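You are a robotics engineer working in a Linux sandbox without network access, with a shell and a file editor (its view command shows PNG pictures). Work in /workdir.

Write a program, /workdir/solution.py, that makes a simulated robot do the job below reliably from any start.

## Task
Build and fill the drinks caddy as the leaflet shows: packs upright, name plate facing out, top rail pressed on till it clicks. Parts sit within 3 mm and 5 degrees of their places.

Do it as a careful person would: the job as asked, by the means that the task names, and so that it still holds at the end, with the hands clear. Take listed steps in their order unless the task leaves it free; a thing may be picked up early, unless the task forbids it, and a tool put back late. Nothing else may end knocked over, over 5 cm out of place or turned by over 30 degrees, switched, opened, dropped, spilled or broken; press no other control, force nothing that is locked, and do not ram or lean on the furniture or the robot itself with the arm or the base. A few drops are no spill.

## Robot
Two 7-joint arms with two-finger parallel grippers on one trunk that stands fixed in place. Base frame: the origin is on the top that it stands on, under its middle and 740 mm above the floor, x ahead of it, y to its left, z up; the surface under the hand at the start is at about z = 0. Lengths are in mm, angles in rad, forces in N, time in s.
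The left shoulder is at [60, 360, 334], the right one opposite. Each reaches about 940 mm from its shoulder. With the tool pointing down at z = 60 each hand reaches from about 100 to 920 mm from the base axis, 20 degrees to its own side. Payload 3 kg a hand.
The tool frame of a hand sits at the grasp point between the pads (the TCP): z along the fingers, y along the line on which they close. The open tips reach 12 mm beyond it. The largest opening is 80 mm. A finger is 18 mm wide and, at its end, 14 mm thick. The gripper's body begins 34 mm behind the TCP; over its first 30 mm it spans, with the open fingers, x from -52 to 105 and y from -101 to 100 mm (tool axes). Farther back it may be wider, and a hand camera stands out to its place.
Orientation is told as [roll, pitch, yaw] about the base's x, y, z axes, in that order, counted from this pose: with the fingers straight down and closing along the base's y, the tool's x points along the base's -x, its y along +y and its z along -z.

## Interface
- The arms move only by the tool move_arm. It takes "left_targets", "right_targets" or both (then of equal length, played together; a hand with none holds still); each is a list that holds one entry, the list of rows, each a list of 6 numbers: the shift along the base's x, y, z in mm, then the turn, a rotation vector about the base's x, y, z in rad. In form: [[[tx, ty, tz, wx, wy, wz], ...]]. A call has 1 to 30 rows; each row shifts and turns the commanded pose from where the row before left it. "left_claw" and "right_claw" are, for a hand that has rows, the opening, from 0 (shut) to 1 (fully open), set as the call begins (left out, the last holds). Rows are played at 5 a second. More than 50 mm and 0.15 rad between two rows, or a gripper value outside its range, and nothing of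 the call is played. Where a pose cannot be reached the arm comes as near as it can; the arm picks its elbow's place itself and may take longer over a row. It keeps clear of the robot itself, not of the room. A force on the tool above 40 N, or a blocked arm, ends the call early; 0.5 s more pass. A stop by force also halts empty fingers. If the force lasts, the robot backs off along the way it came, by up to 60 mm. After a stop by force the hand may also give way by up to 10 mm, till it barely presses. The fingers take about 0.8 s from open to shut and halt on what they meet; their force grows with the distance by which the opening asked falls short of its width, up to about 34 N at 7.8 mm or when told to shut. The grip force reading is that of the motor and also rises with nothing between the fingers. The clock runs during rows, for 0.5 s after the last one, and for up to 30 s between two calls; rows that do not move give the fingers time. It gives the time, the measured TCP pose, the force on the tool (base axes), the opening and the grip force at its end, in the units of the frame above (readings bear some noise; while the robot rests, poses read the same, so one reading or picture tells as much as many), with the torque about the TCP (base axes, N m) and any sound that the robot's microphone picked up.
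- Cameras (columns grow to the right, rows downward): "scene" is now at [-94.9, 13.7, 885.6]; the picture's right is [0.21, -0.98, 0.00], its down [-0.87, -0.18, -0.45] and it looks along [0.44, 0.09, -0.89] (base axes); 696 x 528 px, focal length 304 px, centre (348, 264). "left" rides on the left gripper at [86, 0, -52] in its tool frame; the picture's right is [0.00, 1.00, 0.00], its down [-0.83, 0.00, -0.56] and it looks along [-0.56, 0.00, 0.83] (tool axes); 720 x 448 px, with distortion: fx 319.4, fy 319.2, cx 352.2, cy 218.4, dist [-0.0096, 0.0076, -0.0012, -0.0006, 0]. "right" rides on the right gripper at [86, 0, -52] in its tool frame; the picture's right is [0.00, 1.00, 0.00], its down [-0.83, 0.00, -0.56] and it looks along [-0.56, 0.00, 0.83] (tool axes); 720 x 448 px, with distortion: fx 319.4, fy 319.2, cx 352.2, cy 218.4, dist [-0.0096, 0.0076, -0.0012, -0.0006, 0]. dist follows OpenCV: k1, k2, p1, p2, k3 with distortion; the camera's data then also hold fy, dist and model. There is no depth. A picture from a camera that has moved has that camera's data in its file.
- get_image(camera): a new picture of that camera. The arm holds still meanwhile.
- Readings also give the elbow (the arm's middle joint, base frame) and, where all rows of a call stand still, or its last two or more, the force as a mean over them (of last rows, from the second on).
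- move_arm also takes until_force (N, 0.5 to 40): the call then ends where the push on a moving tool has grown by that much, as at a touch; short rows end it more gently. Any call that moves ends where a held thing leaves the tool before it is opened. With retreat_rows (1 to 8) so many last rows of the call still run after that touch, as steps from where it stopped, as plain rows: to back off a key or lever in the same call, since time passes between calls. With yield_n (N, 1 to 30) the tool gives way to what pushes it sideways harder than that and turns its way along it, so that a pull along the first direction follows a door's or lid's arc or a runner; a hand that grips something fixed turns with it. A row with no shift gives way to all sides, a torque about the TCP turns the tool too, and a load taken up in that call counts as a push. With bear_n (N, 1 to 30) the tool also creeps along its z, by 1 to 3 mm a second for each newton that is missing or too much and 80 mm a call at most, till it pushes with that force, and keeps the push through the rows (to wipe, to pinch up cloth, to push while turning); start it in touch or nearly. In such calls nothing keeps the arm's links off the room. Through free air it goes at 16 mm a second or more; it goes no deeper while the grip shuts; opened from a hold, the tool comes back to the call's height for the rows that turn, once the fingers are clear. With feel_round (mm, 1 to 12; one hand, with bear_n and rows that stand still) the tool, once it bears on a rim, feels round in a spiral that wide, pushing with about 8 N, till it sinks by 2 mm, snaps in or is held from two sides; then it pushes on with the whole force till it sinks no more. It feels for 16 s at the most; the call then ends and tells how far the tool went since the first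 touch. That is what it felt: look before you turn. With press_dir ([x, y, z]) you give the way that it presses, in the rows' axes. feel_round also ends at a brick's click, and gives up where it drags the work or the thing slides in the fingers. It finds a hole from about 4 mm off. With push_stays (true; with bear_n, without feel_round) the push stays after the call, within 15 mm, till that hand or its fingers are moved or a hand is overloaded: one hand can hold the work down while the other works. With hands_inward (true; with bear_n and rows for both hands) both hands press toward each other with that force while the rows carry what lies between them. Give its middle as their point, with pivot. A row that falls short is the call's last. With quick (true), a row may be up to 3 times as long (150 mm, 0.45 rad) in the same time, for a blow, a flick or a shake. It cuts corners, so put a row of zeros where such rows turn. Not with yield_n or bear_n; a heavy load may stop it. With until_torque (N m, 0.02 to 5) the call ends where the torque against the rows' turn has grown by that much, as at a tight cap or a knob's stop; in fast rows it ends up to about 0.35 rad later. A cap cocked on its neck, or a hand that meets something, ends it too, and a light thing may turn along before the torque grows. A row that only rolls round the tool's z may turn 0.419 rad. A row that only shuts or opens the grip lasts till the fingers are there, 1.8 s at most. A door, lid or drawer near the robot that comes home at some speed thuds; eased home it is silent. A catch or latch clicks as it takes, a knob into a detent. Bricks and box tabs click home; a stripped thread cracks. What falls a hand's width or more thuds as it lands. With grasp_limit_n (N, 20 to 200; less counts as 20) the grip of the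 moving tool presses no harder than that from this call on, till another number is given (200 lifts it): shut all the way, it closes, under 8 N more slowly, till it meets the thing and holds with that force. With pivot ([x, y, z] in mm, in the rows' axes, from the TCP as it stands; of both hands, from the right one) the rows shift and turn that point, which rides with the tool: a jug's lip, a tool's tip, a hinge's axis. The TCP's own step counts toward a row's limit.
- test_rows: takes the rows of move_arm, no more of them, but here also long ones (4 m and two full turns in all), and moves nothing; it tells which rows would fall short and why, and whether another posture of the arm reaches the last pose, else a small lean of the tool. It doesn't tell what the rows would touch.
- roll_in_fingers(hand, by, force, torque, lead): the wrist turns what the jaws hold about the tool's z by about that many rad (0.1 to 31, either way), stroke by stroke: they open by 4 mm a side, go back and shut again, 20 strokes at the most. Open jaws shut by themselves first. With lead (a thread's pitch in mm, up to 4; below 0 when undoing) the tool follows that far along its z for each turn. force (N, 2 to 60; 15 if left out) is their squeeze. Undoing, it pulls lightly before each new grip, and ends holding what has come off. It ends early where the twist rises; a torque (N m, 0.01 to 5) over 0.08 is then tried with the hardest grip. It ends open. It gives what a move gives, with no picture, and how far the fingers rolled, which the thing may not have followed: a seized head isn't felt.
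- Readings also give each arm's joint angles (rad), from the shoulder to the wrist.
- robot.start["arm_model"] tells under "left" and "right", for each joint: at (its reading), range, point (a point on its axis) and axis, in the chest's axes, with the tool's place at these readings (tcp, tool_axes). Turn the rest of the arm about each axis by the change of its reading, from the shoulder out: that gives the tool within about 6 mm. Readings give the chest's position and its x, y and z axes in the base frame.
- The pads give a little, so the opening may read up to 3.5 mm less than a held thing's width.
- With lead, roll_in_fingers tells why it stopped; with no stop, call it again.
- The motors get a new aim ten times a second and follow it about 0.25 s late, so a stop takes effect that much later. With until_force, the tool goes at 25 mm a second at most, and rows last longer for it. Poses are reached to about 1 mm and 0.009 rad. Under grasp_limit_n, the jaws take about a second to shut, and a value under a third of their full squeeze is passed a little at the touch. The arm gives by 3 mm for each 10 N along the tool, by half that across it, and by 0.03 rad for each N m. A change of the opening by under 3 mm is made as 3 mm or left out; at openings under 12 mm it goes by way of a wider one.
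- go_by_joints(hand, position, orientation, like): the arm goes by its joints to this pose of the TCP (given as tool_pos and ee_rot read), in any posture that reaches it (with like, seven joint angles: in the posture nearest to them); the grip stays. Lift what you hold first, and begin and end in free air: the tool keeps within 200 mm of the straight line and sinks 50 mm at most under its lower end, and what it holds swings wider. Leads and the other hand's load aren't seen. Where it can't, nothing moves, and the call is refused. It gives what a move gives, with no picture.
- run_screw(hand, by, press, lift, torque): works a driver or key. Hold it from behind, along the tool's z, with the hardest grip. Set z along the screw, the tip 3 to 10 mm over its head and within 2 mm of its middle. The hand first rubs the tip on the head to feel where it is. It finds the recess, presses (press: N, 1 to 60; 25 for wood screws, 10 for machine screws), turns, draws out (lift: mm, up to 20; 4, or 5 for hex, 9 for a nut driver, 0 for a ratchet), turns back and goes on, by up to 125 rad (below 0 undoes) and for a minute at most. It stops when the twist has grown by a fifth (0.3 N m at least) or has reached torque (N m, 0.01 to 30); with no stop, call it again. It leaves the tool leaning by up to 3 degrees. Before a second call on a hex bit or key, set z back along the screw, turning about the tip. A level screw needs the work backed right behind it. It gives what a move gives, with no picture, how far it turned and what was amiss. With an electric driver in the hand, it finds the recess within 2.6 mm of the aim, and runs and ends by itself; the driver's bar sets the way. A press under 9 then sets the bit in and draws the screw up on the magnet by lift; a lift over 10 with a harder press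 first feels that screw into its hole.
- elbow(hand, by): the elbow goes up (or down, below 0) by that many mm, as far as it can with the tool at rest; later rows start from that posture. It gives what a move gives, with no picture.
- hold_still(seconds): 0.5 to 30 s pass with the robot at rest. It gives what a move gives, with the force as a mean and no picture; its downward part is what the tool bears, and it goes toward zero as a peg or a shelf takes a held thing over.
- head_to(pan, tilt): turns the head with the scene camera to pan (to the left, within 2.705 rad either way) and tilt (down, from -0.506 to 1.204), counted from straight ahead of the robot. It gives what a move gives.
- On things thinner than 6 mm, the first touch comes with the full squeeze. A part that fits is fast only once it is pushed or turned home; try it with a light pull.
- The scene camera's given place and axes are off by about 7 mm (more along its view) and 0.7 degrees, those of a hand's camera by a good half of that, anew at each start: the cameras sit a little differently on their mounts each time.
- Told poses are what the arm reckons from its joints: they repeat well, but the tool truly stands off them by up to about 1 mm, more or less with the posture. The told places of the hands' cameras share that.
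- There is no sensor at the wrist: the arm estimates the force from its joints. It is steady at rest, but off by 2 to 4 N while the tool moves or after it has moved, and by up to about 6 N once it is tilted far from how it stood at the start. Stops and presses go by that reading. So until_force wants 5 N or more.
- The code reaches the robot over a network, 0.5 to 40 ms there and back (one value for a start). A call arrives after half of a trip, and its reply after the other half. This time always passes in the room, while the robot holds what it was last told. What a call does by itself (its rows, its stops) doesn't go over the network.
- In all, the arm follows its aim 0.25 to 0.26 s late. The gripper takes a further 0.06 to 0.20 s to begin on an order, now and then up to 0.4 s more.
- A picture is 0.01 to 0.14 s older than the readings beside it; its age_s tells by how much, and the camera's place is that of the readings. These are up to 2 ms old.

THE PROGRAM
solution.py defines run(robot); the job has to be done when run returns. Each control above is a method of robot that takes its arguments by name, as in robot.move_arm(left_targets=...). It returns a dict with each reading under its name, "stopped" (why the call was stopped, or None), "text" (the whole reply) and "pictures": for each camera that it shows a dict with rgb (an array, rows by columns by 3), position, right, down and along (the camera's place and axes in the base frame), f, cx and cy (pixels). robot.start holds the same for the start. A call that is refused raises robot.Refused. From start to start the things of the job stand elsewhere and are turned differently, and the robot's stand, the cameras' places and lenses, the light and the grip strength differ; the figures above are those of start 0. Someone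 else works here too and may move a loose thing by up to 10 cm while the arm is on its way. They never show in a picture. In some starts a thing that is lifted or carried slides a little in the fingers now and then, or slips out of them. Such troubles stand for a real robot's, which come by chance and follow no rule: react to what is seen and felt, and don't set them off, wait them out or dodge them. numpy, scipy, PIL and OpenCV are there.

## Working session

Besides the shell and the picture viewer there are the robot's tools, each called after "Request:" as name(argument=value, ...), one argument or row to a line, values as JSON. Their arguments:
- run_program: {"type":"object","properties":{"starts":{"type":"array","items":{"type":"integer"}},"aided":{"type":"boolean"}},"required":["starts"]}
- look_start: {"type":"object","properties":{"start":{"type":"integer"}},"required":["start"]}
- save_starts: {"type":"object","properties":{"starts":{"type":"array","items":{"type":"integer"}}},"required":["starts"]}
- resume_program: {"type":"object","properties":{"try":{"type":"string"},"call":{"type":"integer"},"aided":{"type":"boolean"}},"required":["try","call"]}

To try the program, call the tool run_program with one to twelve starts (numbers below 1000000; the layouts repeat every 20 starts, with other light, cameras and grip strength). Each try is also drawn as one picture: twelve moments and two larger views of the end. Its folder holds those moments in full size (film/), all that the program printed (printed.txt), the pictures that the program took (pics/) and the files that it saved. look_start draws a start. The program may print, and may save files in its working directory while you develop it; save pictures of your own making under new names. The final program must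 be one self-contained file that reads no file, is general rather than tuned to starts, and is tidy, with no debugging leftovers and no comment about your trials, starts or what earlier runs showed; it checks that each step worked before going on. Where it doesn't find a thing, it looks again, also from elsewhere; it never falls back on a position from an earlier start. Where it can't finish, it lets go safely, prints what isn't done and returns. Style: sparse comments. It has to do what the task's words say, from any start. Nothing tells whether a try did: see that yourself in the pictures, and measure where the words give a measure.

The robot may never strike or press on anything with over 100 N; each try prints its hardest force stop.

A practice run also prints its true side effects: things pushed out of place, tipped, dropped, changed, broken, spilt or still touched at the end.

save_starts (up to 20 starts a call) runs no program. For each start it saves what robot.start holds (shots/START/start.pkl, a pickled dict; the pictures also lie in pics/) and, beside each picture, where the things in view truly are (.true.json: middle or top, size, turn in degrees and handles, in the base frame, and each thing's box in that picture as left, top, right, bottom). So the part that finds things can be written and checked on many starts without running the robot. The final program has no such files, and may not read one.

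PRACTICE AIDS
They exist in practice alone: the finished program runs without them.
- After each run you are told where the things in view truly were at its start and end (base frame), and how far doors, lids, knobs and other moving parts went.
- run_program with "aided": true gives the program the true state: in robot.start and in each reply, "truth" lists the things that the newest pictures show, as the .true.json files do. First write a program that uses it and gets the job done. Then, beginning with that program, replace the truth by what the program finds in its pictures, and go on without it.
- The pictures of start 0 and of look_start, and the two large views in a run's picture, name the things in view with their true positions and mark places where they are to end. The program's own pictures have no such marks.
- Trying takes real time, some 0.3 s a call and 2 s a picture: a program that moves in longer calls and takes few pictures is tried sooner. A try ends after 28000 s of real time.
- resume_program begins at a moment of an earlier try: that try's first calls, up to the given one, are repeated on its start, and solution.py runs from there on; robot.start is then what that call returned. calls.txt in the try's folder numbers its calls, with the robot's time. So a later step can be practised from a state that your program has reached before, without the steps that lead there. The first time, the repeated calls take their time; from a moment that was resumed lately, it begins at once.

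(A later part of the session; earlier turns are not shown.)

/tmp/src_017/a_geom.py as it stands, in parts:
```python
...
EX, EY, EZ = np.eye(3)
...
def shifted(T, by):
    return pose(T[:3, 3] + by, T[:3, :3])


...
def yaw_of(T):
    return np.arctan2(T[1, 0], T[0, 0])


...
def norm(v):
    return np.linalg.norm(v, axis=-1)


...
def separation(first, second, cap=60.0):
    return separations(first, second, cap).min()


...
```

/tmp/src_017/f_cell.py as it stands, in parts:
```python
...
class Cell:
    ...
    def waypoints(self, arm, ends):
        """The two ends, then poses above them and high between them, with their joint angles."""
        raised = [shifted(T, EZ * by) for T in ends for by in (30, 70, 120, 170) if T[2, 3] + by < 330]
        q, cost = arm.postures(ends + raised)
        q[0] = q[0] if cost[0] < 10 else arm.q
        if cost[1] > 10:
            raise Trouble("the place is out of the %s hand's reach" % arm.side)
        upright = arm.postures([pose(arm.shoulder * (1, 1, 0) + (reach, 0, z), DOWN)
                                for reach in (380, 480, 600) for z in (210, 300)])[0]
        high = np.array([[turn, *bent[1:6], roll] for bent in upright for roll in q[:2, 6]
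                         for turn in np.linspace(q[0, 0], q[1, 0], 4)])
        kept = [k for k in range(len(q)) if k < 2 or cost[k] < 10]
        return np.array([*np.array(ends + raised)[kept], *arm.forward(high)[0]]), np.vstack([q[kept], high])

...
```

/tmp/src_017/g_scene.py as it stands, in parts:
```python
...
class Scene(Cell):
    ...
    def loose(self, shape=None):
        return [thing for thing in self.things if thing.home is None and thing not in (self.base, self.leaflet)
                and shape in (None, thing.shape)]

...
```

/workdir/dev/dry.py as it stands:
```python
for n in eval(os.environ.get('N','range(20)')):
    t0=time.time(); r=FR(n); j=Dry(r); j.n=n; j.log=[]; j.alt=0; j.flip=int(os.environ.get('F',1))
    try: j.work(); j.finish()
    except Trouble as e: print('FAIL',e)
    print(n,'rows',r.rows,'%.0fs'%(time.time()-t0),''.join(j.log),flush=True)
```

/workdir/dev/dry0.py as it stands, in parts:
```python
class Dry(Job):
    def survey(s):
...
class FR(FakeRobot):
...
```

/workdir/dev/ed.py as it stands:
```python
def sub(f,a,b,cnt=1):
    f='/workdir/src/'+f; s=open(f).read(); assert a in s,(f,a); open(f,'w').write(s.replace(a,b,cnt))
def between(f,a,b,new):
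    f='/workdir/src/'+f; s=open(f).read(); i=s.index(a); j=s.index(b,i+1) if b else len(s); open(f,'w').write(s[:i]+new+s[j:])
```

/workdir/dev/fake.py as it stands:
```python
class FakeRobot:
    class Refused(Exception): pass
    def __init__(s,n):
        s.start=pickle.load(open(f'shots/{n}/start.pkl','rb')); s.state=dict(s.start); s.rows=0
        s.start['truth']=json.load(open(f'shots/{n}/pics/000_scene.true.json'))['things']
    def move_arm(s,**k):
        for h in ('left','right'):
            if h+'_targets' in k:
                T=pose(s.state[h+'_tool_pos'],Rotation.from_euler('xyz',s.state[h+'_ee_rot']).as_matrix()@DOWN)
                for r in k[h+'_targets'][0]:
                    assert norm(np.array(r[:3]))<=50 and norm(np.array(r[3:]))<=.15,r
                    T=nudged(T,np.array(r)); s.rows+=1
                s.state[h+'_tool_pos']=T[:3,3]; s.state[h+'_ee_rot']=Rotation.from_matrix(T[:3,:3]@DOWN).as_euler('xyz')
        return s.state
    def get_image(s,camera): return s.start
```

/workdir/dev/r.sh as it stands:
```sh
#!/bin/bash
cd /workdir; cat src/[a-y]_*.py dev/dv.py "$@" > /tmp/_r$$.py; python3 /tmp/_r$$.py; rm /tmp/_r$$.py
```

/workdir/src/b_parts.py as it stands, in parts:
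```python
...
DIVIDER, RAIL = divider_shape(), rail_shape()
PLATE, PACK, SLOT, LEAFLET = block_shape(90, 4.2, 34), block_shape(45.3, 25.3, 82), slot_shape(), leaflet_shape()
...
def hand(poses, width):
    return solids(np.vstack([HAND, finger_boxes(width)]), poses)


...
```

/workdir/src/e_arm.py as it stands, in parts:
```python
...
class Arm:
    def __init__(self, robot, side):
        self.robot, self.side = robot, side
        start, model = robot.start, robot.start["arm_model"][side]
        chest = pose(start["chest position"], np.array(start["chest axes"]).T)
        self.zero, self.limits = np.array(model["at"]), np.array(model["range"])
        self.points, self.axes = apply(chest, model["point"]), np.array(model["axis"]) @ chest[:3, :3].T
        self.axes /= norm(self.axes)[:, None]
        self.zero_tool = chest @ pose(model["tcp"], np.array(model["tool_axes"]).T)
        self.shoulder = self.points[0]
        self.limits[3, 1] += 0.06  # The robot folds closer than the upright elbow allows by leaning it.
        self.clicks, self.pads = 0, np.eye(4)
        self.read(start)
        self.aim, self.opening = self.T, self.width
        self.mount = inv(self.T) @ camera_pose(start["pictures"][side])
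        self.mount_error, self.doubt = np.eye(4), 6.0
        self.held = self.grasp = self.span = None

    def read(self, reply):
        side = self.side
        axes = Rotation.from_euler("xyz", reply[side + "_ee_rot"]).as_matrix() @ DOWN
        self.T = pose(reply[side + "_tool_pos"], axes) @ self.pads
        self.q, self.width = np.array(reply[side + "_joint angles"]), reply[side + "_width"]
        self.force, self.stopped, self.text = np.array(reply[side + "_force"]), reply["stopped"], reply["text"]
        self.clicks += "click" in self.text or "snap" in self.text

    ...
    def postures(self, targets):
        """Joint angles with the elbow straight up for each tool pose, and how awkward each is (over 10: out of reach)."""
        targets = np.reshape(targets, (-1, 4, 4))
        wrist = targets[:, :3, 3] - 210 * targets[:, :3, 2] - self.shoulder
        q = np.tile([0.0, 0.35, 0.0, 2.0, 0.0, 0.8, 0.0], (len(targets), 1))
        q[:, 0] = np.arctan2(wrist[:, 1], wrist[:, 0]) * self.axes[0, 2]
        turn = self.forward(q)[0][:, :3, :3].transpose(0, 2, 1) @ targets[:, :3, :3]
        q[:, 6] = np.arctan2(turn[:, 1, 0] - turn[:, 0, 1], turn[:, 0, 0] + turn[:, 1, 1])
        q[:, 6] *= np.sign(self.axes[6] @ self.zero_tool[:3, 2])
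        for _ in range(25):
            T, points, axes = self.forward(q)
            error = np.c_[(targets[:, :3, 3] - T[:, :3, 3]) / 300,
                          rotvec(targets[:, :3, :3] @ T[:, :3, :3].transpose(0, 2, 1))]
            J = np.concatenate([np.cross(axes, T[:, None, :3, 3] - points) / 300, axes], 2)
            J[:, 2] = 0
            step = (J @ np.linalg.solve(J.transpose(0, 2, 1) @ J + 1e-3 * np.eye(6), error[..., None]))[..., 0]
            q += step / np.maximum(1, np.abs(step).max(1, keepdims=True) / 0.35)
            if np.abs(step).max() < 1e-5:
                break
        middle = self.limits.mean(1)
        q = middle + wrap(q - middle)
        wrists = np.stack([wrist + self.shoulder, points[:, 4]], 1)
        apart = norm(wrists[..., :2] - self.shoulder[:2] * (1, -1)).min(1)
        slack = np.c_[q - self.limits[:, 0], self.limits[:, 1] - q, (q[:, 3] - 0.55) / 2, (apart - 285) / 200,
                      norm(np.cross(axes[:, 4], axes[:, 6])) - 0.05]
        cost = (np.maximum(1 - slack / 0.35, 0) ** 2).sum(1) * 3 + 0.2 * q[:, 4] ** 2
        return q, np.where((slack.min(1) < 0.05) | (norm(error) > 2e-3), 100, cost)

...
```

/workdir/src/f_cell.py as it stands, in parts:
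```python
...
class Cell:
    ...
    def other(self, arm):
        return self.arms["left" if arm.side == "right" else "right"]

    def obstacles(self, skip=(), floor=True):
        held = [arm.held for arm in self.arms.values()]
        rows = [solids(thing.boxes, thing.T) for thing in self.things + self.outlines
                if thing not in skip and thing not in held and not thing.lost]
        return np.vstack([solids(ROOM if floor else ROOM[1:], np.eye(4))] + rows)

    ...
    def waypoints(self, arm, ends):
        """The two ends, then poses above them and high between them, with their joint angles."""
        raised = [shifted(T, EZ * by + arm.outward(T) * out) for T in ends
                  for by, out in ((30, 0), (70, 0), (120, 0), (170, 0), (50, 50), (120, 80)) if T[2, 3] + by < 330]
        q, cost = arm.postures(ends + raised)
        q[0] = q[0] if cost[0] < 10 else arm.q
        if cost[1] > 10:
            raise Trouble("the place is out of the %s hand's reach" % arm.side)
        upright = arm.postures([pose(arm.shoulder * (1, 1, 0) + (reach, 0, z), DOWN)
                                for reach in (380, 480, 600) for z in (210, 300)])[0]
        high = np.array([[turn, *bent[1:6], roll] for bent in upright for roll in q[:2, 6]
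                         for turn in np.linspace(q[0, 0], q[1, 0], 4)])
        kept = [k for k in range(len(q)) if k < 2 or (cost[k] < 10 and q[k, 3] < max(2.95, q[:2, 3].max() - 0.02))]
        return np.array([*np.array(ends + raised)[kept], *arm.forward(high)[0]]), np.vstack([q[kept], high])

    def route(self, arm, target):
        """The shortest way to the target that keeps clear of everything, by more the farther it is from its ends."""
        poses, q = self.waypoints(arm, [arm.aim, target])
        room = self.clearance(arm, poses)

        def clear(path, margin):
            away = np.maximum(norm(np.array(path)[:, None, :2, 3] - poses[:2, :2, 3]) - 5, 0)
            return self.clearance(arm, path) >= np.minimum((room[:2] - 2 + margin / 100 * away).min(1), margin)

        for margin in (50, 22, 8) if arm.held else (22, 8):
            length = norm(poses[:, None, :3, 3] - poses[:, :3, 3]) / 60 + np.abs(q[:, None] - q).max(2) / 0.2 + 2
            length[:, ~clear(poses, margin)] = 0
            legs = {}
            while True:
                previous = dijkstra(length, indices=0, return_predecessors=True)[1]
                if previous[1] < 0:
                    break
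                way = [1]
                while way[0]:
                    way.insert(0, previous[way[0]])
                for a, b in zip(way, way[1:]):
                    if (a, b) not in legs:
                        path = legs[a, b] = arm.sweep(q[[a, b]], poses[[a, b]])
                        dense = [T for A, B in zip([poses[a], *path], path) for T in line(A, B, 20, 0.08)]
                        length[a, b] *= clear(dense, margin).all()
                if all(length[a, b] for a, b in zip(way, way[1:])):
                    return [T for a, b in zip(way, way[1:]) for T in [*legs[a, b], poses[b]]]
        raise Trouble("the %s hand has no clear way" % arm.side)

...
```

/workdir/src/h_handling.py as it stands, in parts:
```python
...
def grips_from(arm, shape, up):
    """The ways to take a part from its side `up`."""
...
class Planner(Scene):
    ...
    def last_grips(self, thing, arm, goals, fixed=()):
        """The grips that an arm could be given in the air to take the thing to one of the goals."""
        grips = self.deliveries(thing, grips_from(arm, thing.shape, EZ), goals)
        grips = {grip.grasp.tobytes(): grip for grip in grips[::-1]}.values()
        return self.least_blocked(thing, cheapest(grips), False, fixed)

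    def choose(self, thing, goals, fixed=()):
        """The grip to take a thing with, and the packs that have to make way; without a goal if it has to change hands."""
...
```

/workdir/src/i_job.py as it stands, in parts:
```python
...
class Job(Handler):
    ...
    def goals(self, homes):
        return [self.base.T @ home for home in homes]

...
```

```bash
cd /workdir && ps aux | grep _r | head; cat /tmp/d2.txt
```

```text
root         3  0.0  0.0      0     0 ?        S    18:15   0:00 [pool_workqueue_release]
root         6  0.0  0.0      0     0 ?        I<   18:15   0:00 [kworker/R-kvfree_rcu_reclaim]
root        30  0.0  0.0      0     0 ?        I    18:15   0:00 [rcu_tasks_rude_kthread]
root        39  0.0  0.0      0     0 ?        S    18:15   0:00 [oom_reaper]
root        52  0.0  0.0      0     0 ?        I<   18:15   0:00 [kworker/R-squashfs_read]
agent     6770  0.0  0.0   4320  2696 ?        S    23:32   0:00 grep _r
```

```bash
cd /workdir && kill -INT 6702; sleep 3; cat /tmp/d2.txt; tail -40 /tmp/bash_jobs.1000/14ae5db3412b/stderr; ps aux | grep _r6 | head -3
```

```text
divider: no grip suits it
FAIL the divider would not go in
6 rows 968 43s ber(0.2;c1)>asidecoc(0.2;c0)>asidenam(0.4;c3)>0.4;0 lon/L(0.6,x-84;c7)>0.6;0 lon/L(0.6;c3)>0.6;0 mid/L(0.2;c2)>0.2;0 div/L(0.4;c5)>0.4;0 div/L(0.2;c2)>0.2;0 div(0.4;c3)>0.4;0 div(0.8;c8)>0.8;0 
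8 rows 2095 76s coc(0.2;c0)>asidenam(0.6;c4)>0.6;1 lon/L(0.4,x-84;c5)>0.4;0 lon/L(0.6;c2)>0.6;0 mid/L(0.2,x-28;c4)>0.2;1 div/L(0.4;c5)>0.4;0 div/L(0.2;c3)>0.2;1 div/L(0.8;c10)>0.8;0 div(0.2;c4)>0.2;0 cha(0.2;c1)>asidediv/L(0.4;c5)>0.4;1 mal/L(0.6;c4)>0.6;1 cof/L(0.2;c5)<H0,0>>0.2;0 ber(0.2;c1)>0.2;0 ora(0.4;c2)>0.4;1 min/L(0.8;c5)>0.8;1 lem/L(0.6;c3)>0.6;0 coc/L(0.4;c1)>0.4;0 cha/L(0.2;c1)>asidecha/L(0.2;c1)>0.2;0 top/L(0.6;c2)>0.6;0 
13 rows 2095 76s coc/L(0.0;c0)>asidenam(0.2;c4)>0.2;1 lon/L(0.6;c4)>0.6;0 lon/L(0.2;c3)>0.2;0 mid/L(0.2;c3)>0.2;1 div/L(0.4;c5)>0.4;1 div/L(0.2;c3)>0.2;1 div(0.4;c4)>0.4;0 div(0.4;c3)>0.4;0 cof(0.0;c0)>asidediv/L(0.4;c4)>0.4;1 ber(0.8;c7)>0.8;0 cof/L(0.6;c3)>0.6;0 cha/L(0.4;c1)>0.4;0 min/L(0.2;c1)>asidemal/L(0.2;c1)>0.2;0 ora/L(0.6;c3)>0.8;0 coc/L(0.4;c1)>0.4;0 lem/L(0.2;c0)>0.2;0 min(0.0;c2)>0.0;0 top/L(0.4;c2)>0.4;0 
orange: no grip suits it
orange: it could not be taken
Traceback (most recent call last):
  File "/tmp/_r6697.py", line 2003, in <module>
    try: j.work(); j.finish()
         ~~~~~~^^
  File "/tmp/_r6697.py", line 1666, in work
    self.install(thing, task[2])
    ~~~~~~~~~~~~^^^^^^^^^^^^^^^^
  File "/tmp/_r6697.py", line 1681, in install
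    self.get(thing, homes)
    ~~~~~~~~^^^^^^^^^^^^^^
  File "/tmp/_r6697.py", line 1697, in get
    self.set_aside(thing)
    ~~~~~~~~~~~~~~^^^^^^^
  File "/tmp/_r6697.py", line 1594, in set_aside
    if self.fetch(pack, goals, waiting):
       ~~~~~~~~~~^^^^^^^^^^^^^^^^^^^^^^
  File "/tmp/_r6697.py", line 1466, in fetch
    grip, blocking = self.choose(thing, goals(), [*waiting, *(part for part in self.loose() if part.shape is not PACK)])
                     ~~~~~~~~~~~^^^^^^^^^^^^^^^^^^^^^^^^^^^^^^^^^^^^^^^^^^^^^^^^^^^^^^^^^^^^^^^^^^^^^^^^^^^^^^^^^^^^^^^^
  File "/tmp/_r6697.py", line 1448, in choose
    for grip, blocking in self.least_blocked(thing, grips, True, fixed) if last else ():
                          ~~~~~~~~~~~~~~~~~~^^^^^^^^^^^^^^^^^^^^^^^^^^^
  File "/tmp/_r6697.py", line 1423, in least_blocked
    if separation(np.vstack(swept), obstacles, 4) < 0.5:
       ~~~~~~~~~~^^^^^^^^^^^^^^^^^^^^^^^^^^^^^^^^
  File "/tmp/_r6697.py", line 138, in separation
    return separations(first, second, cap).min()
           ~~~~~~~~~~~^^^^^^^^^^^^^^^^^^^^
  File "/tmp/_r6697.py", line 120, in separations
    i, j = np.nonzero((np.abs(local) - second[:, 3:6]).max(-1) - norm(first[:, None, 3:6]) < cap)
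                      ~~~~~~~~~~~~~~~~~~~~~~~~~~~~~~~~~~~~^^^^
KeyboardInterrupt
agent     6795  0.0  0.0   4320  2692 ?        S    23:32   0:00 grep _r6
```

```bash
cd /workdir && cat > /tmp/e.py <<'E'
from ed import *
f='e_arm.py'
sub(f,"        self.limits[3, 1] += 0.06  # The robot folds closer than the upright elbow allows by leaning it.\n","")
sub(f,"""        cost = (np.maximum(1 - slack""","""        # By leaning its elbow the robot folds a little closer than the upright one allows, most with a straight wrist.
        slack[:, 10] = 2 * (slack[:, 10] + 0.04 + 0.05 * np.cos(q[:, 4]) ** 2)
        cost = (np.maximum(1 - slack""")
E
PYTHONPATH=dev python3 /tmp/e.py; python3 - <<'E'
s=open('/workdir/dev/dry.py').read()
s="""_p=print
def print(*a,**k):
    _p(*a,**k)
    if 'no grip' in str(a) or 'could not' in str(a) or 'cannot' in str(a): raise KeyError(str(a))
"""+s.replace("except Trouble as e: print('FAIL',e)","except (Trouble,KeyError) as e: _p('FAIL')").replace("    print(n,","    _p(n,")
open('/workdir/dev/dry.py','w').write(s)
open('/workdir/dev/dr.sh','w').write('''#!/bin/bash
cd /workdir; export OMP_NUM_THREADS=1
echo "$@" | tr ' ' '\\n' | xargs -P2 -I{} bash -c 'N="({},)" timeout 250 dev/r.sh dev/fake.py dev/dry0.py dev/dry.py > /tmp/dry_{}.txt 2>&1; cat /tmp/dry_{}.txt'
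''')
E
chmod +x dev/dr.sh; dev/dr.sh 1 6 18 5 12 8 2 13
```

```text
orange: no grip suits it
FAIL
1 rows 1505 51s ber/L(0.2;c0)>asidenam(0.8,x32;c8)>0.8;1 lon/L(0.2,x-28;c3)>0.2;0 lon/L(0.6;c2)>0.6;0 mid/L(0.2;c2)>0.2;0 div/L(0.4;c3)>0.4;0 div(0.4;c3)>0.4;0 div(0.2;c1)>0.2;0 div(0.4;c2)>0.4;0 div(0.2;c1)>0.2;0 ber/L(0.2;c3)>0.2;0 cof/L(0.2;c0)>0.2;0 cha/L(0.2;c0)>0.2;0 mal/L(0.2;c1)>0.2;0 min/L(0.0;c0)>aside
6 rows 2145 74s ber(0.2;c0)>asidecoc(0.2;c0)>asidenam(0.4;c1)>0.4;0 lon/L(0.6,x-84;c6)>0.6;0 lon/L(0.6;c2)>0.6;0 mid/L(0.2;c2)>0.2;0 div/L(0.4;c5)>0.4;0 div(0.2;c4)>0.2;1 div(0.8;c7)>0.8;0 cha(0.2;c0)>asidediv/L(0.4;c6)>0.4;0 div(0.8;c8)>0.8;0 mal(0.4;c2)>0.4;0 cha(0.2;c0)>0.2;0 cof(0.2;c0)>0.2;0 ber(0.0;c1)>0.0;0 min/L(0.4;c2)>0.4;0 lem(0.4;c7)<H0,0>>0.2;0 coc(0.2;c1)>0.2;0 ora(0.0;c1)>0.0;0 top/L(0.2;c1)>0.2;0 
NO WAY right None [ 568. -400.  108.] [-0.199  0.    -0.98 ] -> [ 318. -295.   77.] [ 0.     0.371 -0.929] q [[-0.075  0.344  0.     2.216 -0.021  0.782 -0.059]
 [ 0.265 -0.077  0.     3.01   1.306  0.38  -2.573]] room [ 12.   5.  34.  34.  34.  34. -16. -46.  20.  55.  55.  55.  55.  55.]
name plate: the right hand has no clear way
divider: no grip suits it
FAIL
18 rows 951 71s ber(0.2;c0)>asidenam(0.4;c6)>0.4;0 lon/L(0.6;c4)>0.6;0 lon/L(0.6,x-84;c6)>0.6;0 mid/L(0.2;c2)>0.2;0 div(0.2;c3)>0.2;1 div(0.2;c1)>0.2;0 div(0.8;c7)>0.8;0 min(0.0;c1)>asidediv/L(0.2;c4)>0.2;0 
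5 rows 2223 118s coc(0.2;c1)>asidenam(0.6;c4)>0.6;1 lon/L(0.6,x-84;c8)>0.6;0 lon/L(0.6;c4)>0.6;0 mid/L(0.2;c3)>0.2;0 div(0.2;c3)>0.2;0 div(0.8;c8)>0.8;0 min(0.2;c1)>asidediv(0.4;c2)>0.4;0 div(0.6;c10)>0.6;0 cha(0.2;c1)>asidecof(0.2;c0)>asidediv/L(0.2;c9)>0.2;0 cha(0.0;c1)>0.0;0 mal(0.0;c1)>0.0;0 cof(0.0;c0)>0.0;0 ber(0.2;c1)>0.2;0 lem(0.2;c7)<H0,0>>0.2;0 min(0.2;c4)>0.2;2 coc(0.2;c1)>0.2;0 ora(0.4;c8)<H0,0>>0.2;0 top/L(0.2;c0)>0.2;0 
12 rows 2035 97s coc/L(0.0;c0)>asidenam/L(0.6;c7)>0.6;0 lon/L(0.4,x-84;c4)>0.4;0 lon/L(0.4;c1)>0.4;0 mid/L(0.2,x-28;c4)>0.2;1 div/L(0.4;c4)>0.4;0 div/L(0.2;c4)>0.2;0 div/L(0.2;c2)>0.2;0 div(0.4;c3)>0.4;0 cha(0.2;c0)>asidediv/L(0.4;c3)>0.4;0 mal/L(0.4;c2)>0.4;0 cha/L(0.4;c1)>0.4;0 cof/L(0.2;c1)>0.2;0 ber/L(0.2;c1)>0.2;0 min/L(0.6;c3)>0.6;0 lem(0.2;c8)<H0,0>>0.6;0 coc/L(0.4;c3)>0.4;0 ora/L(0.6;c10)>asideora/L(0.2;c2)>0.2;0 top/L(0.6;c2)>0.6;0 
8 rows 2122 90s coc(0.2;c0)>asidenam(0.6;c4)>0.6;1 lon/L(0.2,x-28;c4)>0.2;0 lon/L(0.6;c2)>0.6;0 mid/L(0.2;c3)>0.2;0 div/L(0.4;c4)>0.4;0 div/L(0.4;c6)>0.4;0 div/L(0.2;c2)>0.2;0 div(0.4;c4)>0.4;0 cha(0.2;c1)>asidediv/L(0.4;c5)>0.4;1 mal/L(0.6;c3)>0.6;0 cof/L(0.2;c5)<H0,0>>0.2;0 ber(0.2;c1)>0.2;0 ora/L(0.4;c2)>0.4;0 min/L(0.8;c3)>0.8;0 lem/L(0.4;c2)>0.4;1 coc/L(0.4;c1)>0.4;0 cha/L(0.2;c1)>asidecha/L(0.2;c1)>0.2;0 top/L(0.4;c1)>0.4;0 
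NO WAY right None [ 568. -250.  108.] [-0.199  0.    -0.98 ] -> [ 317. -294.   77.] [-0.    -0.371 -0.929] q [[ 0.203  0.366  0.     2.18   0.056  0.792  0.16 ]
 [ 0.308 -0.061  0.     2.979 -0.842  0.493 -0.461]] room [ 12.   6.  17.  17.  34.  34. -15. -44.  55.  29.  55.  55.  55.  55.]
name plate: the right hand has no clear way
2 rows 1973 100s coc(0.2;c0)>asidenam(0.4;c4)>0.4;0 lon/L(0.6;c4)>0.6;0 lon/L(0.6,x-84;c6)>0.6;0 mid/L(0.2;c2)>0.2;0 div(0.2;c3)>0.2;0 div(0.8;c7)>0.8;0 min(0.2;c0)>asidediv/L(0.2;c4)>0.2;0 div/L(0.2;c2)>0.2;0 cha(0.2;c1)>asidediv(0.8;c9)>0.8;1 ber(0.4;c2)>0.4;0 cof(0.2;c1)>0.2;0 cha(0.2;c0)>0.2;0 mal(0.0;c1)>0.0;0 ora(0.2;c1)>0.2;0 coc(0.0;c0)>0.0;0 lem(0.2;c0)>0.2;0 min(0.0;c1)>0.0;0 top/L(0.2;c1)>0.2;0 
13 rows 2007 90s ber/L(0.0;c0)>asidenam(0.4;c3)>0.4;0 lon/L(0.6;c3)>0.6;0 lon/L(0.2;c2)>0.2;0 mid/L(0.2;c2)>0.2;0 div/L(0.4;c4)>0.4;0 div/L(0.2;c2)>0.2;0 div(0.4;c4)>0.4;0 div(0.4;c2)>0.4;0 cof(0.0;c0)>asidediv/L(0.4;c3)>0.4;0 ber/L(0.6;c2)>0.6;0 cof/L(0.4;c1)>0.4;0 cha/L(0.2;c0)>0.2;0 min/L(0.0;c1)>asidemal/L(0.2;c1)>0.2;0 ora/L(0.6;c3)>0.8;0 coc/L(0.2;c0)>0.2;0 lem/L(0.2;c0)>0.2;0 min/L(0.2;c1)>0.2;0 top/L(0.2;c0)>0.2;0 
```

```bash
cd /workdir && cat > /tmp/e.py <<'E'
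from ed import *
f='f_cell.py'
sub(f,"if k < 2 or (cost[k] < 10 and q[k, 3] < max(2.95, q[:2, 3].max() - 0.02))]","if k < 2 or cost[k] < 10]")
sub(f,"np.abs(q[:, None] - q).max(2) / 0.2 + 2\n","np.abs(q[:, None] - q).max(2) / 0.2 + 2\n            length += 60 * np.maximum(q[:, 3] - 2.93, 0)\n")
E
PYTHONPATH=dev python3 /tmp/e.py; cat > /tmp/t.py <<'E'
def show(j,arm,T,w,obs,tag,lift):
    cs=[arm.postures([shifted(T,EZ*z)]) for z in (0,lift/2,lift)]
    q4=max(c[0][0][3] for c in cs); q=cs[1][0][0]; wr=T[:3,3]-210*T[:3,2]
    rr=separation(hand([shifted(T,EZ*e) for e in (0,40,100)],w),obs,20)
    if rr>-6 and q4<3.15: print(arm.side,tag,'c%.1f'%max(c[1][0] for c in cs),'q4 %.2f'%q4,q.round(2),'room %.1f'%rr,'apart %.0f'%norm(wr[:2]-j.other(arm).shoulder[:2]))
r=FR(18); j=Dry(r); j.n=18; j.log=[]; j.alt=0; j.flip=1; j.survey()
print('base',j.base.T[:3,3],np.degrees(yaw_of(j.base.T)),[d.T[:2,3] for d in j.loose(DIVIDER)])
d=min(j.loose(DIVIDER),key=lambda d:norm(d.T[:2,3]-(60,-360))); obs=j.obstacles(j.loose())
for arm in j.arms.values():
    for g in grips_from(arm,DIVIDER,EZ): show(j,arm,d.T@g.grasp,18,obs,'pick %d %.1f'%(g.grasp[0,3],np.arcsin(g.grasp[0,2])),60)
steps=j.steps()
for st in steps[:3]:
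    for name,shape,homes in st:
        t=j.loose(shape)[0]; t.home=homes[0]; t.T=j.base.T@t.home
for task in steps[3]:
    print(j.goals(task[2])[0][:3,3],[len(j.last_grips(d,arm,j.goals(task[2]))) for arm in j.arms.values()],[(x.T[:2,3].round().tolist(),j.choose(x,j.goals(task[2]))[0] is not None) for x in [d]])
r=FR(1); j=Dry(r); j.n=1; j.log=[]; j.alt=0; j.flip=1; j.survey()
print('base',j.base.T[:3,3],np.degrees(yaw_of(j.base.T)))
for st in j.steps()[:5]:
    for name,shape,homes in st:
        t=[t for t in j.loose(shape) if t.name==name][0]; t.home=homes[0]; t.T=j.base.T@t.home
goal=j.goals(j.steps()[5][0][2])[0]; print(goal[:3,3]); obs=j.obstacles(j.loose())
for arm in j.arms.values():
    for g in grips_from(arm,PACK,EZ): show(j,arm,goal@g.grasp,g.width+3,obs,'w%d d%d %.1f'%(g.width,82-g.grasp[2,3],np.arcsin(g.grasp[0,2]+g.grasp[1,2])),92)
E
dev/r.sh dev/fake.py dev/dry0.py /tmp/t.py
```

```text
base [258.  92.   0.] -31.0 [array([ 226., -155.]), array([ 226., -295.]), array([ 272., -155.]), array([ 272., -295.]), array([ 318., -155.])]
left pick -23 -0.4 c100.0 q4 1.89 [ 1.35  0.7   0.    1.86  0.38  0.22 -3.71] room -0.3 apart 205
left pick -23 -0.6 c100.0 q4 1.86 [1.43 0.73 0.   1.8  1.37 0.08 1.66] room 3.0 apart 231
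left pick -23 -0.8 c100.0 q4 1.75 [1.39 0.74 0.   1.71 2.22 0.16 0.79] room 3.0 apart 254
left pick -23 -0.4 c100.0 q4 1.89 [ 1.35  0.7   0.    1.86  0.38  0.22 -0.57] room -0.3 apart 205
left pick -23 -0.6 c100.0 q4 1.86 [ 1.43  0.73  0.    1.8   1.37  0.08 -1.48] room 3.0 apart 231
left pick 23 0.0 c100.0 q4 1.81 [ 1.31  0.66  0.    1.8   0.    0.69 -3.4 ] room 3.0 apart 188
left pick 23 0.2 c100.0 q4 1.61 [ 1.32  0.74  0.    1.6  -0.06  0.99 -3.35] room 1.8 apart 172
left pick 23 -0.2 c100.0 q4 1.96 [ 1.31  0.61  0.    1.95  0.13  0.39 -3.52] room 7.1 apart 211
left pick 23 -0.4 c100.0 q4 2.06 [ 1.36  0.61  0.    2.03  0.54  0.15 -3.88] room 18.7 apart 235
left pick 23 -0.6 c100.0 q4 1.97 [1.42 0.64 0.   1.91 1.67 0.09 1.35] room 20.0 apart 265
left pick 23 -0.8 c100.0 q4 1.91 [1.36 0.63 0.   1.88 2.37 0.22 0.61] room 20.0 apart 291
left pick 23 0.0 c100.0 q4 1.81 [ 1.31  0.66  0.    1.8   0.    0.69 -0.26] room 3.0 apart 188
left pick 23 -0.2 c100.0 q4 1.96 [ 1.31  0.61  0.    1.95  0.13  0.39 -0.38] room 7.1 apart 211
left pick 23 0.2 c100.0 q4 1.61 [ 1.33  0.74  0.    1.6  -0.06  0.99 -0.21] room 1.8 apart 172
left pick 23 -0.4 c100.0 q4 2.06 [ 1.36  0.61  0.    2.03  0.54  0.15 -0.74] room 18.7 apart 235
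left pick 23 -0.6 c100.0 q4 1.97 [ 1.42  0.64  0.    1.91  1.67  0.08 -1.79] room 11.4 apart 265
right pick -23 -0.8 c100.0 q4 3.09 [ 0.7  -0.07  0.    3.06 -0.77  0.91 -0.15] room 3.0 apart 553
right pick 23 -0.6 c100.0 q4 3.09 [ 0.74 -0.14  0.    3.07 -0.65  0.76 -0.23] room 20.0 apart 540
right pick 23 -0.8 c0.3 q4 2.98 [ 0.86 -0.    0.    2.96 -0.62  0.95 -0.15] room 20.0 apart 509
right pick 23 -0.6 c100.0 q4 3.10 [ 0.74 -0.14  0.    3.07 -0.65  0.76 -3.37] room 11.4 apart 540
[161.997 149.684  18.   ] [0, 0] [([226.0, -295.0], False)]
[209.999 120.842  18.   ] [30, 10] [([226.0, -295.0], True)]
[258.  92.  18.] [30, 30] [([226.0, -295.0], True)]
[306.001  63.158  18.   ] [30, 30] [([226.0, -295.0], True)]
[354.003  34.316  18.   ] [30, 30] [([226.0, -295.0], True)]
base [289. 185.   0.] -89.0
[264.538 268.586  18.   ]
left w45 d10 -0.2 c100.0 q4 3.15 [ 0.39 -0.52  0.    3.15  0.12  0.7  -2.84] room 12.3 apart 676
left w45 d10 -0.4 c0.6 q4 3.03 [ 0.34 -0.39  0.    3.03  0.17  0.86 -2.92] room 6.6 apart 690
left w45 d10 -0.6 c0.0 q4 2.89 [ 0.3  -0.22  0.    2.89  0.2   1.06 -2.98] room -2.9 apart 708
left w45 d10 -0.2 c100.0 q4 3.15 [ 0.39 -0.52  0.    3.15  0.12  0.7   0.3 ] room 12.3 apart 676
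left w45 d10 -0.4 c0.6 q4 3.03 [ 0.34 -0.39  0.    3.03  0.17  0.86  0.22] room 4.6 apart 690
left w45 d10 -0.6 c0.0 q4 2.89 [ 0.3  -0.22  0.    2.89  0.2   1.06  0.16] room -4.9 apart 708
left w45 d5 -0.2 c100.0 q4 3.15 [ 0.38 -0.54  0.    3.14  0.12  0.73 -2.84] room 17.3 apart 676
left w45 d5 -0.4 c0.6 q4 3.03 [ 0.34 -0.41  0.    3.03  0.17  0.89 -2.91] room 11.2 apart 690
left w45 d5 -0.6 c0.0 q4 2.88 [ 0.3  -0.23  0.    2.88  0.2   1.08 -2.98] room 1.2 apart 708
left w45 d5 -0.2 c100.0 q4 3.15 [ 0.38 -0.54  0.    3.14  0.12  0.73  0.31] room 17.3 apart 676
left w45 d5 -0.4 c0.6 q4 3.03 [ 0.34 -0.41  0.    3.03  0.17  0.89  0.23] room 9.2 apart 690
left w45 d5 -0.6 c0.0 q4 2.88 [ 0.3  -0.23  0.    2.88  0.2   1.08  0.17] room -0.8 apart 708
left w25 d10 -0.4 c100.0 q4 3.12 [ 0.58 -0.47  0.    3.12 -0.45  0.77 -0.6 ] room -2.3 apart 588
left w25 d10 -0.6 c0.5 q4 3.01 [ 0.7  -0.33  0.    3.01 -0.55  0.96 -0.42] room -3.6 apart 550
left w25 d10 -0.8 c0.1 q4 2.91 [ 0.79 -0.17  0.    2.91 -0.58  1.12 -0.31] room -3.5 apart 521
left w25 d10 -0.4 c100.0 q4 3.12 [ 0.58 -0.47  0.    3.12 -0.45  0.77 -3.74] room -2.3 apart 588
left w25 d10 -0.6 c100.0 q4 3.01 [ 0.7  -0.32  0.    3.01 -0.55  0.96 -3.56] room -3.6 apart 550
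left w25 d5 -0.4 c100.0 q4 3.12 [ 0.59 -0.5   0.    3.12 -0.44  0.8  -0.61] room 0.6 apart 588
left w25 d5 -0.6 c0.5 q4 3.01 [ 0.7  -0.35  0.    3.01 -0.54  0.98 -0.43] room 0.6 apart 550
left w25 d5 -0.8 c0.1 q4 2.91 [ 0.8  -0.19  0.    2.91 -0.57  1.14 -0.32] room 0.6 apart 521
left w25 d5 -0.4 c100.0 q4 3.12 [ 0.59 -0.5   0.    3.12 -0.44  0.8  -3.76] room 0.6 apart 588
left w25 d5 -0.6 c100.0 q4 3.01 [ 0.7  -0.35  0.    3.01 -0.54  0.98 -3.57] room 0.6 apart 550
left w25 d5 -0.8 c1.6 q4 2.91 [ 0.8  -0.19  0.    2.91 -0.57  1.14 -3.46] room -4.8 apart 521
right w45 d10 0.0 c100.0 q4 1.77 [ 1.26  0.58  0.    1.77 -0.    0.79 -1.9 ] room 14.0 apart 224
right w45 d10 -0.2 c100.0 q4 1.70 [ 1.22  0.61  0.    1.7   0.24  0.92 -2.09] room 12.3 apart 262
right w45 d10 0.2 c100.0 q4 1.82 [ 1.29  0.56  0.    1.82 -0.29  0.72 -1.66] room 2.1 apart 187
right w45 d10 -0.4 c100.0 q4 1.61 [ 1.18  0.66  0.    1.61  0.4   1.06 -2.21] room 6.6 apart 296
right w45 d10 -0.6 c1.2 q4 1.49 [ 1.12  0.74  0.    1.49  0.56  1.26 -2.31] room -2.9 apart 335
right w45 d10 0.0 c100.0 q4 1.77 [ 1.26  0.58  0.    1.77 -0.    0.79  1.24] room 14.0 apart 224
right w45 d10 0.2 c100.0 q4 1.82 [ 1.29  0.56  0.    1.82 -0.29  0.72  1.48] room 2.1 apart 187
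right w45 d10 -0.2 c100.0 q4 1.70 [1.22 0.61 0.   1.7  0.24 0.92 1.05] room 12.3 apart 262
right w45 d10 -0.4 c100.0 q4 1.61 [1.18 0.66 0.   1.61 0.4  1.06 0.93] room 4.6 apart 296
right w45 d10 -0.6 c1.2 q4 1.49 [1.12 0.74 0.   1.49 0.56 1.26 0.83] room -4.9 apart 335
right w45 d5 0.0 c100.0 q4 1.77 [ 1.26  0.57  0.    1.77 -0.    0.8  -1.9 ] room 19.0 apart 224
right w45 d5 -0.2 c100.0 q4 1.70 [ 1.22  0.6   0.    1.7   0.23  0.93 -2.09] room 17.3 apart 262
right w45 d5 0.2 c100.0 q4 1.82 [ 1.29  0.55  0.    1.82 -0.29  0.73 -1.66] room 2.1 apart 187
right w45 d5 -0.4 c100.0 q4 1.61 [ 1.17  0.65  0.    1.61  0.4   1.07 -2.21] room 11.2 apart 296
right w45 d5 -0.6 c1.2 q4 1.49 [ 1.12  0.73  0.    1.49  0.56  1.26 -2.31] room 1.2 apart 335
right w45 d5 0.0 c100.0 q4 1.77 [ 1.26  0.57  0.    1.77 -0.    0.8   1.24] room 19.0 apart 224
right w45 d5 0.2 c100.0 q4 1.82 [ 1.29  0.55  0.    1.82 -0.29  0.73  1.48] room 2.1 apart 187
right w45 d5 -0.2 c100.0 q4 1.70 [1.22 0.6  0.   1.7  0.23 0.93 1.05] room 17.3 apart 262
right w45 d5 -0.4 c100.0 q4 1.61 [1.17 0.65 0.   1.61 0.4  1.07 0.93] room 9.2 apart 296
right w45 d5 -0.6 c1.2 q4 1.49 [1.12 0.73 0.   1.49 0.56 1.26 0.84] room -0.8 apart 335
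right w25 d10 0.0 c100.0 q4 1.77 [ 1.26  0.58  0.    1.77 -0.    0.79 -3.47] room 0.0 apart 224
right w25 d10 0.2 c100.0 q4 1.57 [ 1.27  0.67  0.    1.57 -0.07  1.09 -3.42] room -1.0 apart 210
right w25 d10 -0.2 c100.0 q4 1.93 [ 1.25  0.52  0.    1.93  0.14  0.5  -3.59] room -1.0 apart 245
right w25 d10 0.4 c100.0 q4 1.34 [ 1.29  0.8   0.    1.34 -0.11  1.37 -3.4 ] room -2.3 apart 204
right w25 d10 -0.4 c100.0 q4 2.04 [ 1.28  0.5   0.    2.03  0.44  0.27 -3.86] room -2.3 apart 267
right w25 d10 0.6 c100.0 q4 0.95 [ 1.31  1.02  0.    0.95 -0.16  1.75 -3.4 ] room -3.6 apart 204
right w25 d10 -0.6 c100.0 q4 2.06 [1.34 0.52 0.   2.   1.31 0.14 1.63] room -3.6 apart 295
right w25 d10 0.8 c100.0 q4 0.37 [ 1.33  1.38  0.    0.34 -0.22  2.19 -3.45] room -3.5 apart 210
right w25 d10 -0.8 c100.0 q4 1.99 [1.31 0.52 0.   1.94 2.04 0.22 0.9 ] room -3.5 apart 319
right w25 d10 0.0 c100.0 q4 1.77 [ 1.26  0.58  0.    1.77 -0.    0.79 -0.33] room 0.0 apart 224
right w25 d10 -0.2 c100.0 q4 1.93 [ 1.25  0.52  0.    1.93  0.14  0.5  -0.45] room -1.0 apart 245
right w25 d10 0.2 c100.0 q4 1.57 [ 1.27  0.67  0.    1.57 -0.07  1.09 -0.28] room -1.0 apart 210
right w25 d10 -0.4 c100.0 q4 2.04 [ 1.28  0.5   0.    2.03  0.44  0.27 -0.72] room -2.3 apart 267
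right w25 d10 0.4 c100.0 q4 1.34 [ 1.29  0.8   0.    1.34 -0.11  1.37 -0.26] room -2.3 apart 204
right w25 d10 -0.6 c100.0 q4 2.06 [ 1.34  0.52  0.    2.    1.31  0.14 -1.51] room -3.6 apart 295
right w25 d10 0.6 c100.0 q4 0.95 [ 1.31  1.02  0.    0.95 -0.16  1.75 -0.26] room -3.6 apart 204
right w25 d10 0.8 c100.0 q4 0.37 [ 1.33  1.38  0.    0.34 -0.22  2.19 -0.31] room -3.5 apart 210
right w25 d5 0.0 c100.0 q4 1.77 [ 1.26  0.57  0.    1.77 -0.    0.8  -3.47] room 2.0 apart 224
right w25 d5 0.2 c100.0 q4 1.57 [ 1.27  0.67  0.    1.57 -0.07  1.1  -3.42] room 0.6 apart 210
right w25 d5 -0.2 c100.0 q4 1.93 [ 1.25  0.51  0.    1.93  0.13  0.51 -3.59] room 0.6 apart 245
right w25 d5 0.4 c100.0 q4 1.34 [ 1.29  0.79  0.    1.34 -0.11  1.38 -3.4 ] room 0.6 apart 204
right w25 d5 -0.4 c100.0 q4 2.04 [ 1.27  0.49  0.    2.03  0.43  0.28 -3.85] room 0.6 apart 267
right w25 d5 0.6 c100.0 q4 0.95 [ 1.31  1.02  0.    0.95 -0.16  1.76 -3.4 ] room 0.6 apart 204
right w25 d5 -0.6 c100.0 q4 2.07 [1.34 0.51 0.   2.01 1.28 0.15 1.66] room 0.6 apart 295
right w25 d5 0.8 c100.0 q4 0.38 [ 1.33  1.37  0.    0.34 -0.22  2.2  -3.45] room 0.6 apart 210
right w25 d5 -0.8 c100.0 q4 1.99 [1.31 0.51 0.   1.94 2.02 0.22 0.92] room 0.6 apart 319
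right w25 d5 0.0 c100.0 q4 1.77 [ 1.26  0.57  0.    1.77 -0.    0.8  -0.33] room 2.0 apart 224
right w25 d5 -0.2 c100.0 q4 1.93 [ 1.25  0.51  0.    1.93  0.13  0.51 -0.45] room 0.6 apart 245
right w25 d5 0.2 c100.0 q4 1.57 [ 1.27  0.67  0.    1.57 -0.07  1.1  -0.28] room 0.6 apart 210
right w25 d5 -0.4 c100.0 q4 2.04 [ 1.27  0.49  0.    2.03  0.43  0.28 -0.71] room 0.6 apart 267
right w25 d5 0.4 c100.0 q4 1.34 [ 1.29  0.79  0.    1.34 -0.11  1.38 -0.26] room 0.6 apart 204
right w25 d5 -0.6 c100.0 q4 2.07 [ 1.34  0.51  0.    2.01  1.28  0.15 -1.49] room 0.6 apart 295
right w25 d5 0.6 c100.0 q4 0.95 [ 1.31  1.02  0.    0.94 -0.16  1.76 -0.26] room 0.6 apart 204
right w25 d5 -0.8 c100.0 q4 1.99 [ 1.31  0.51  0.    1.94  2.02  0.22 -2.22] room -4.8 apart 319
right w25 d5 0.8 c100.0 q4 0.38 [ 1.33  1.37  0.    0.34 -0.22  2.2  -0.31] room 0.6 apart 210
```

```bash
cd /workdir && wc -l src/*.py && ls dev && ls runs | tail -30
```

```text
  179 src/a_geom.py
  180 src/b_parts.py
  223 src/c_vision.py
  203 src/d_search.py
  157 src/e_arm.py
  153 src/f_cell.py
  225 src/g_scene.py
  290 src/h_handling.py
  281 src/i_job.py
 1891 total
cal0.py
dbg.py
dr.sh
dry.py
dry0.py
ds.py
dv.py
ed.py
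evb.py
evg.py
fake.py
k1.py
kin0.py
m1.py
m2.py
m3.py
m4.py
md.sh
metro.py
mk.sh
mont.py
mot0.py
mot1.py
om.py
probe.py
r.sh
run_survey.py
rv.py
t1.py
t2.py
t3.py
t4.py
t5.py
t6.py
t7.py
t8.py
t9.py
vis0.py
004_start0
005_start0
006_start0
007_start101
007_start102
007_start103
007_start104
007_start105
007_start113
008_start22
008_start24
009_start28
009_start30
009_start42
009_start44
010_start0
010_start1
011_start24
011_start31
011_start34
012_start24
012_start30
012_start31
013_start24
014_start24
015_start28
016_start28
017_start25
017_start30
017_start31
```

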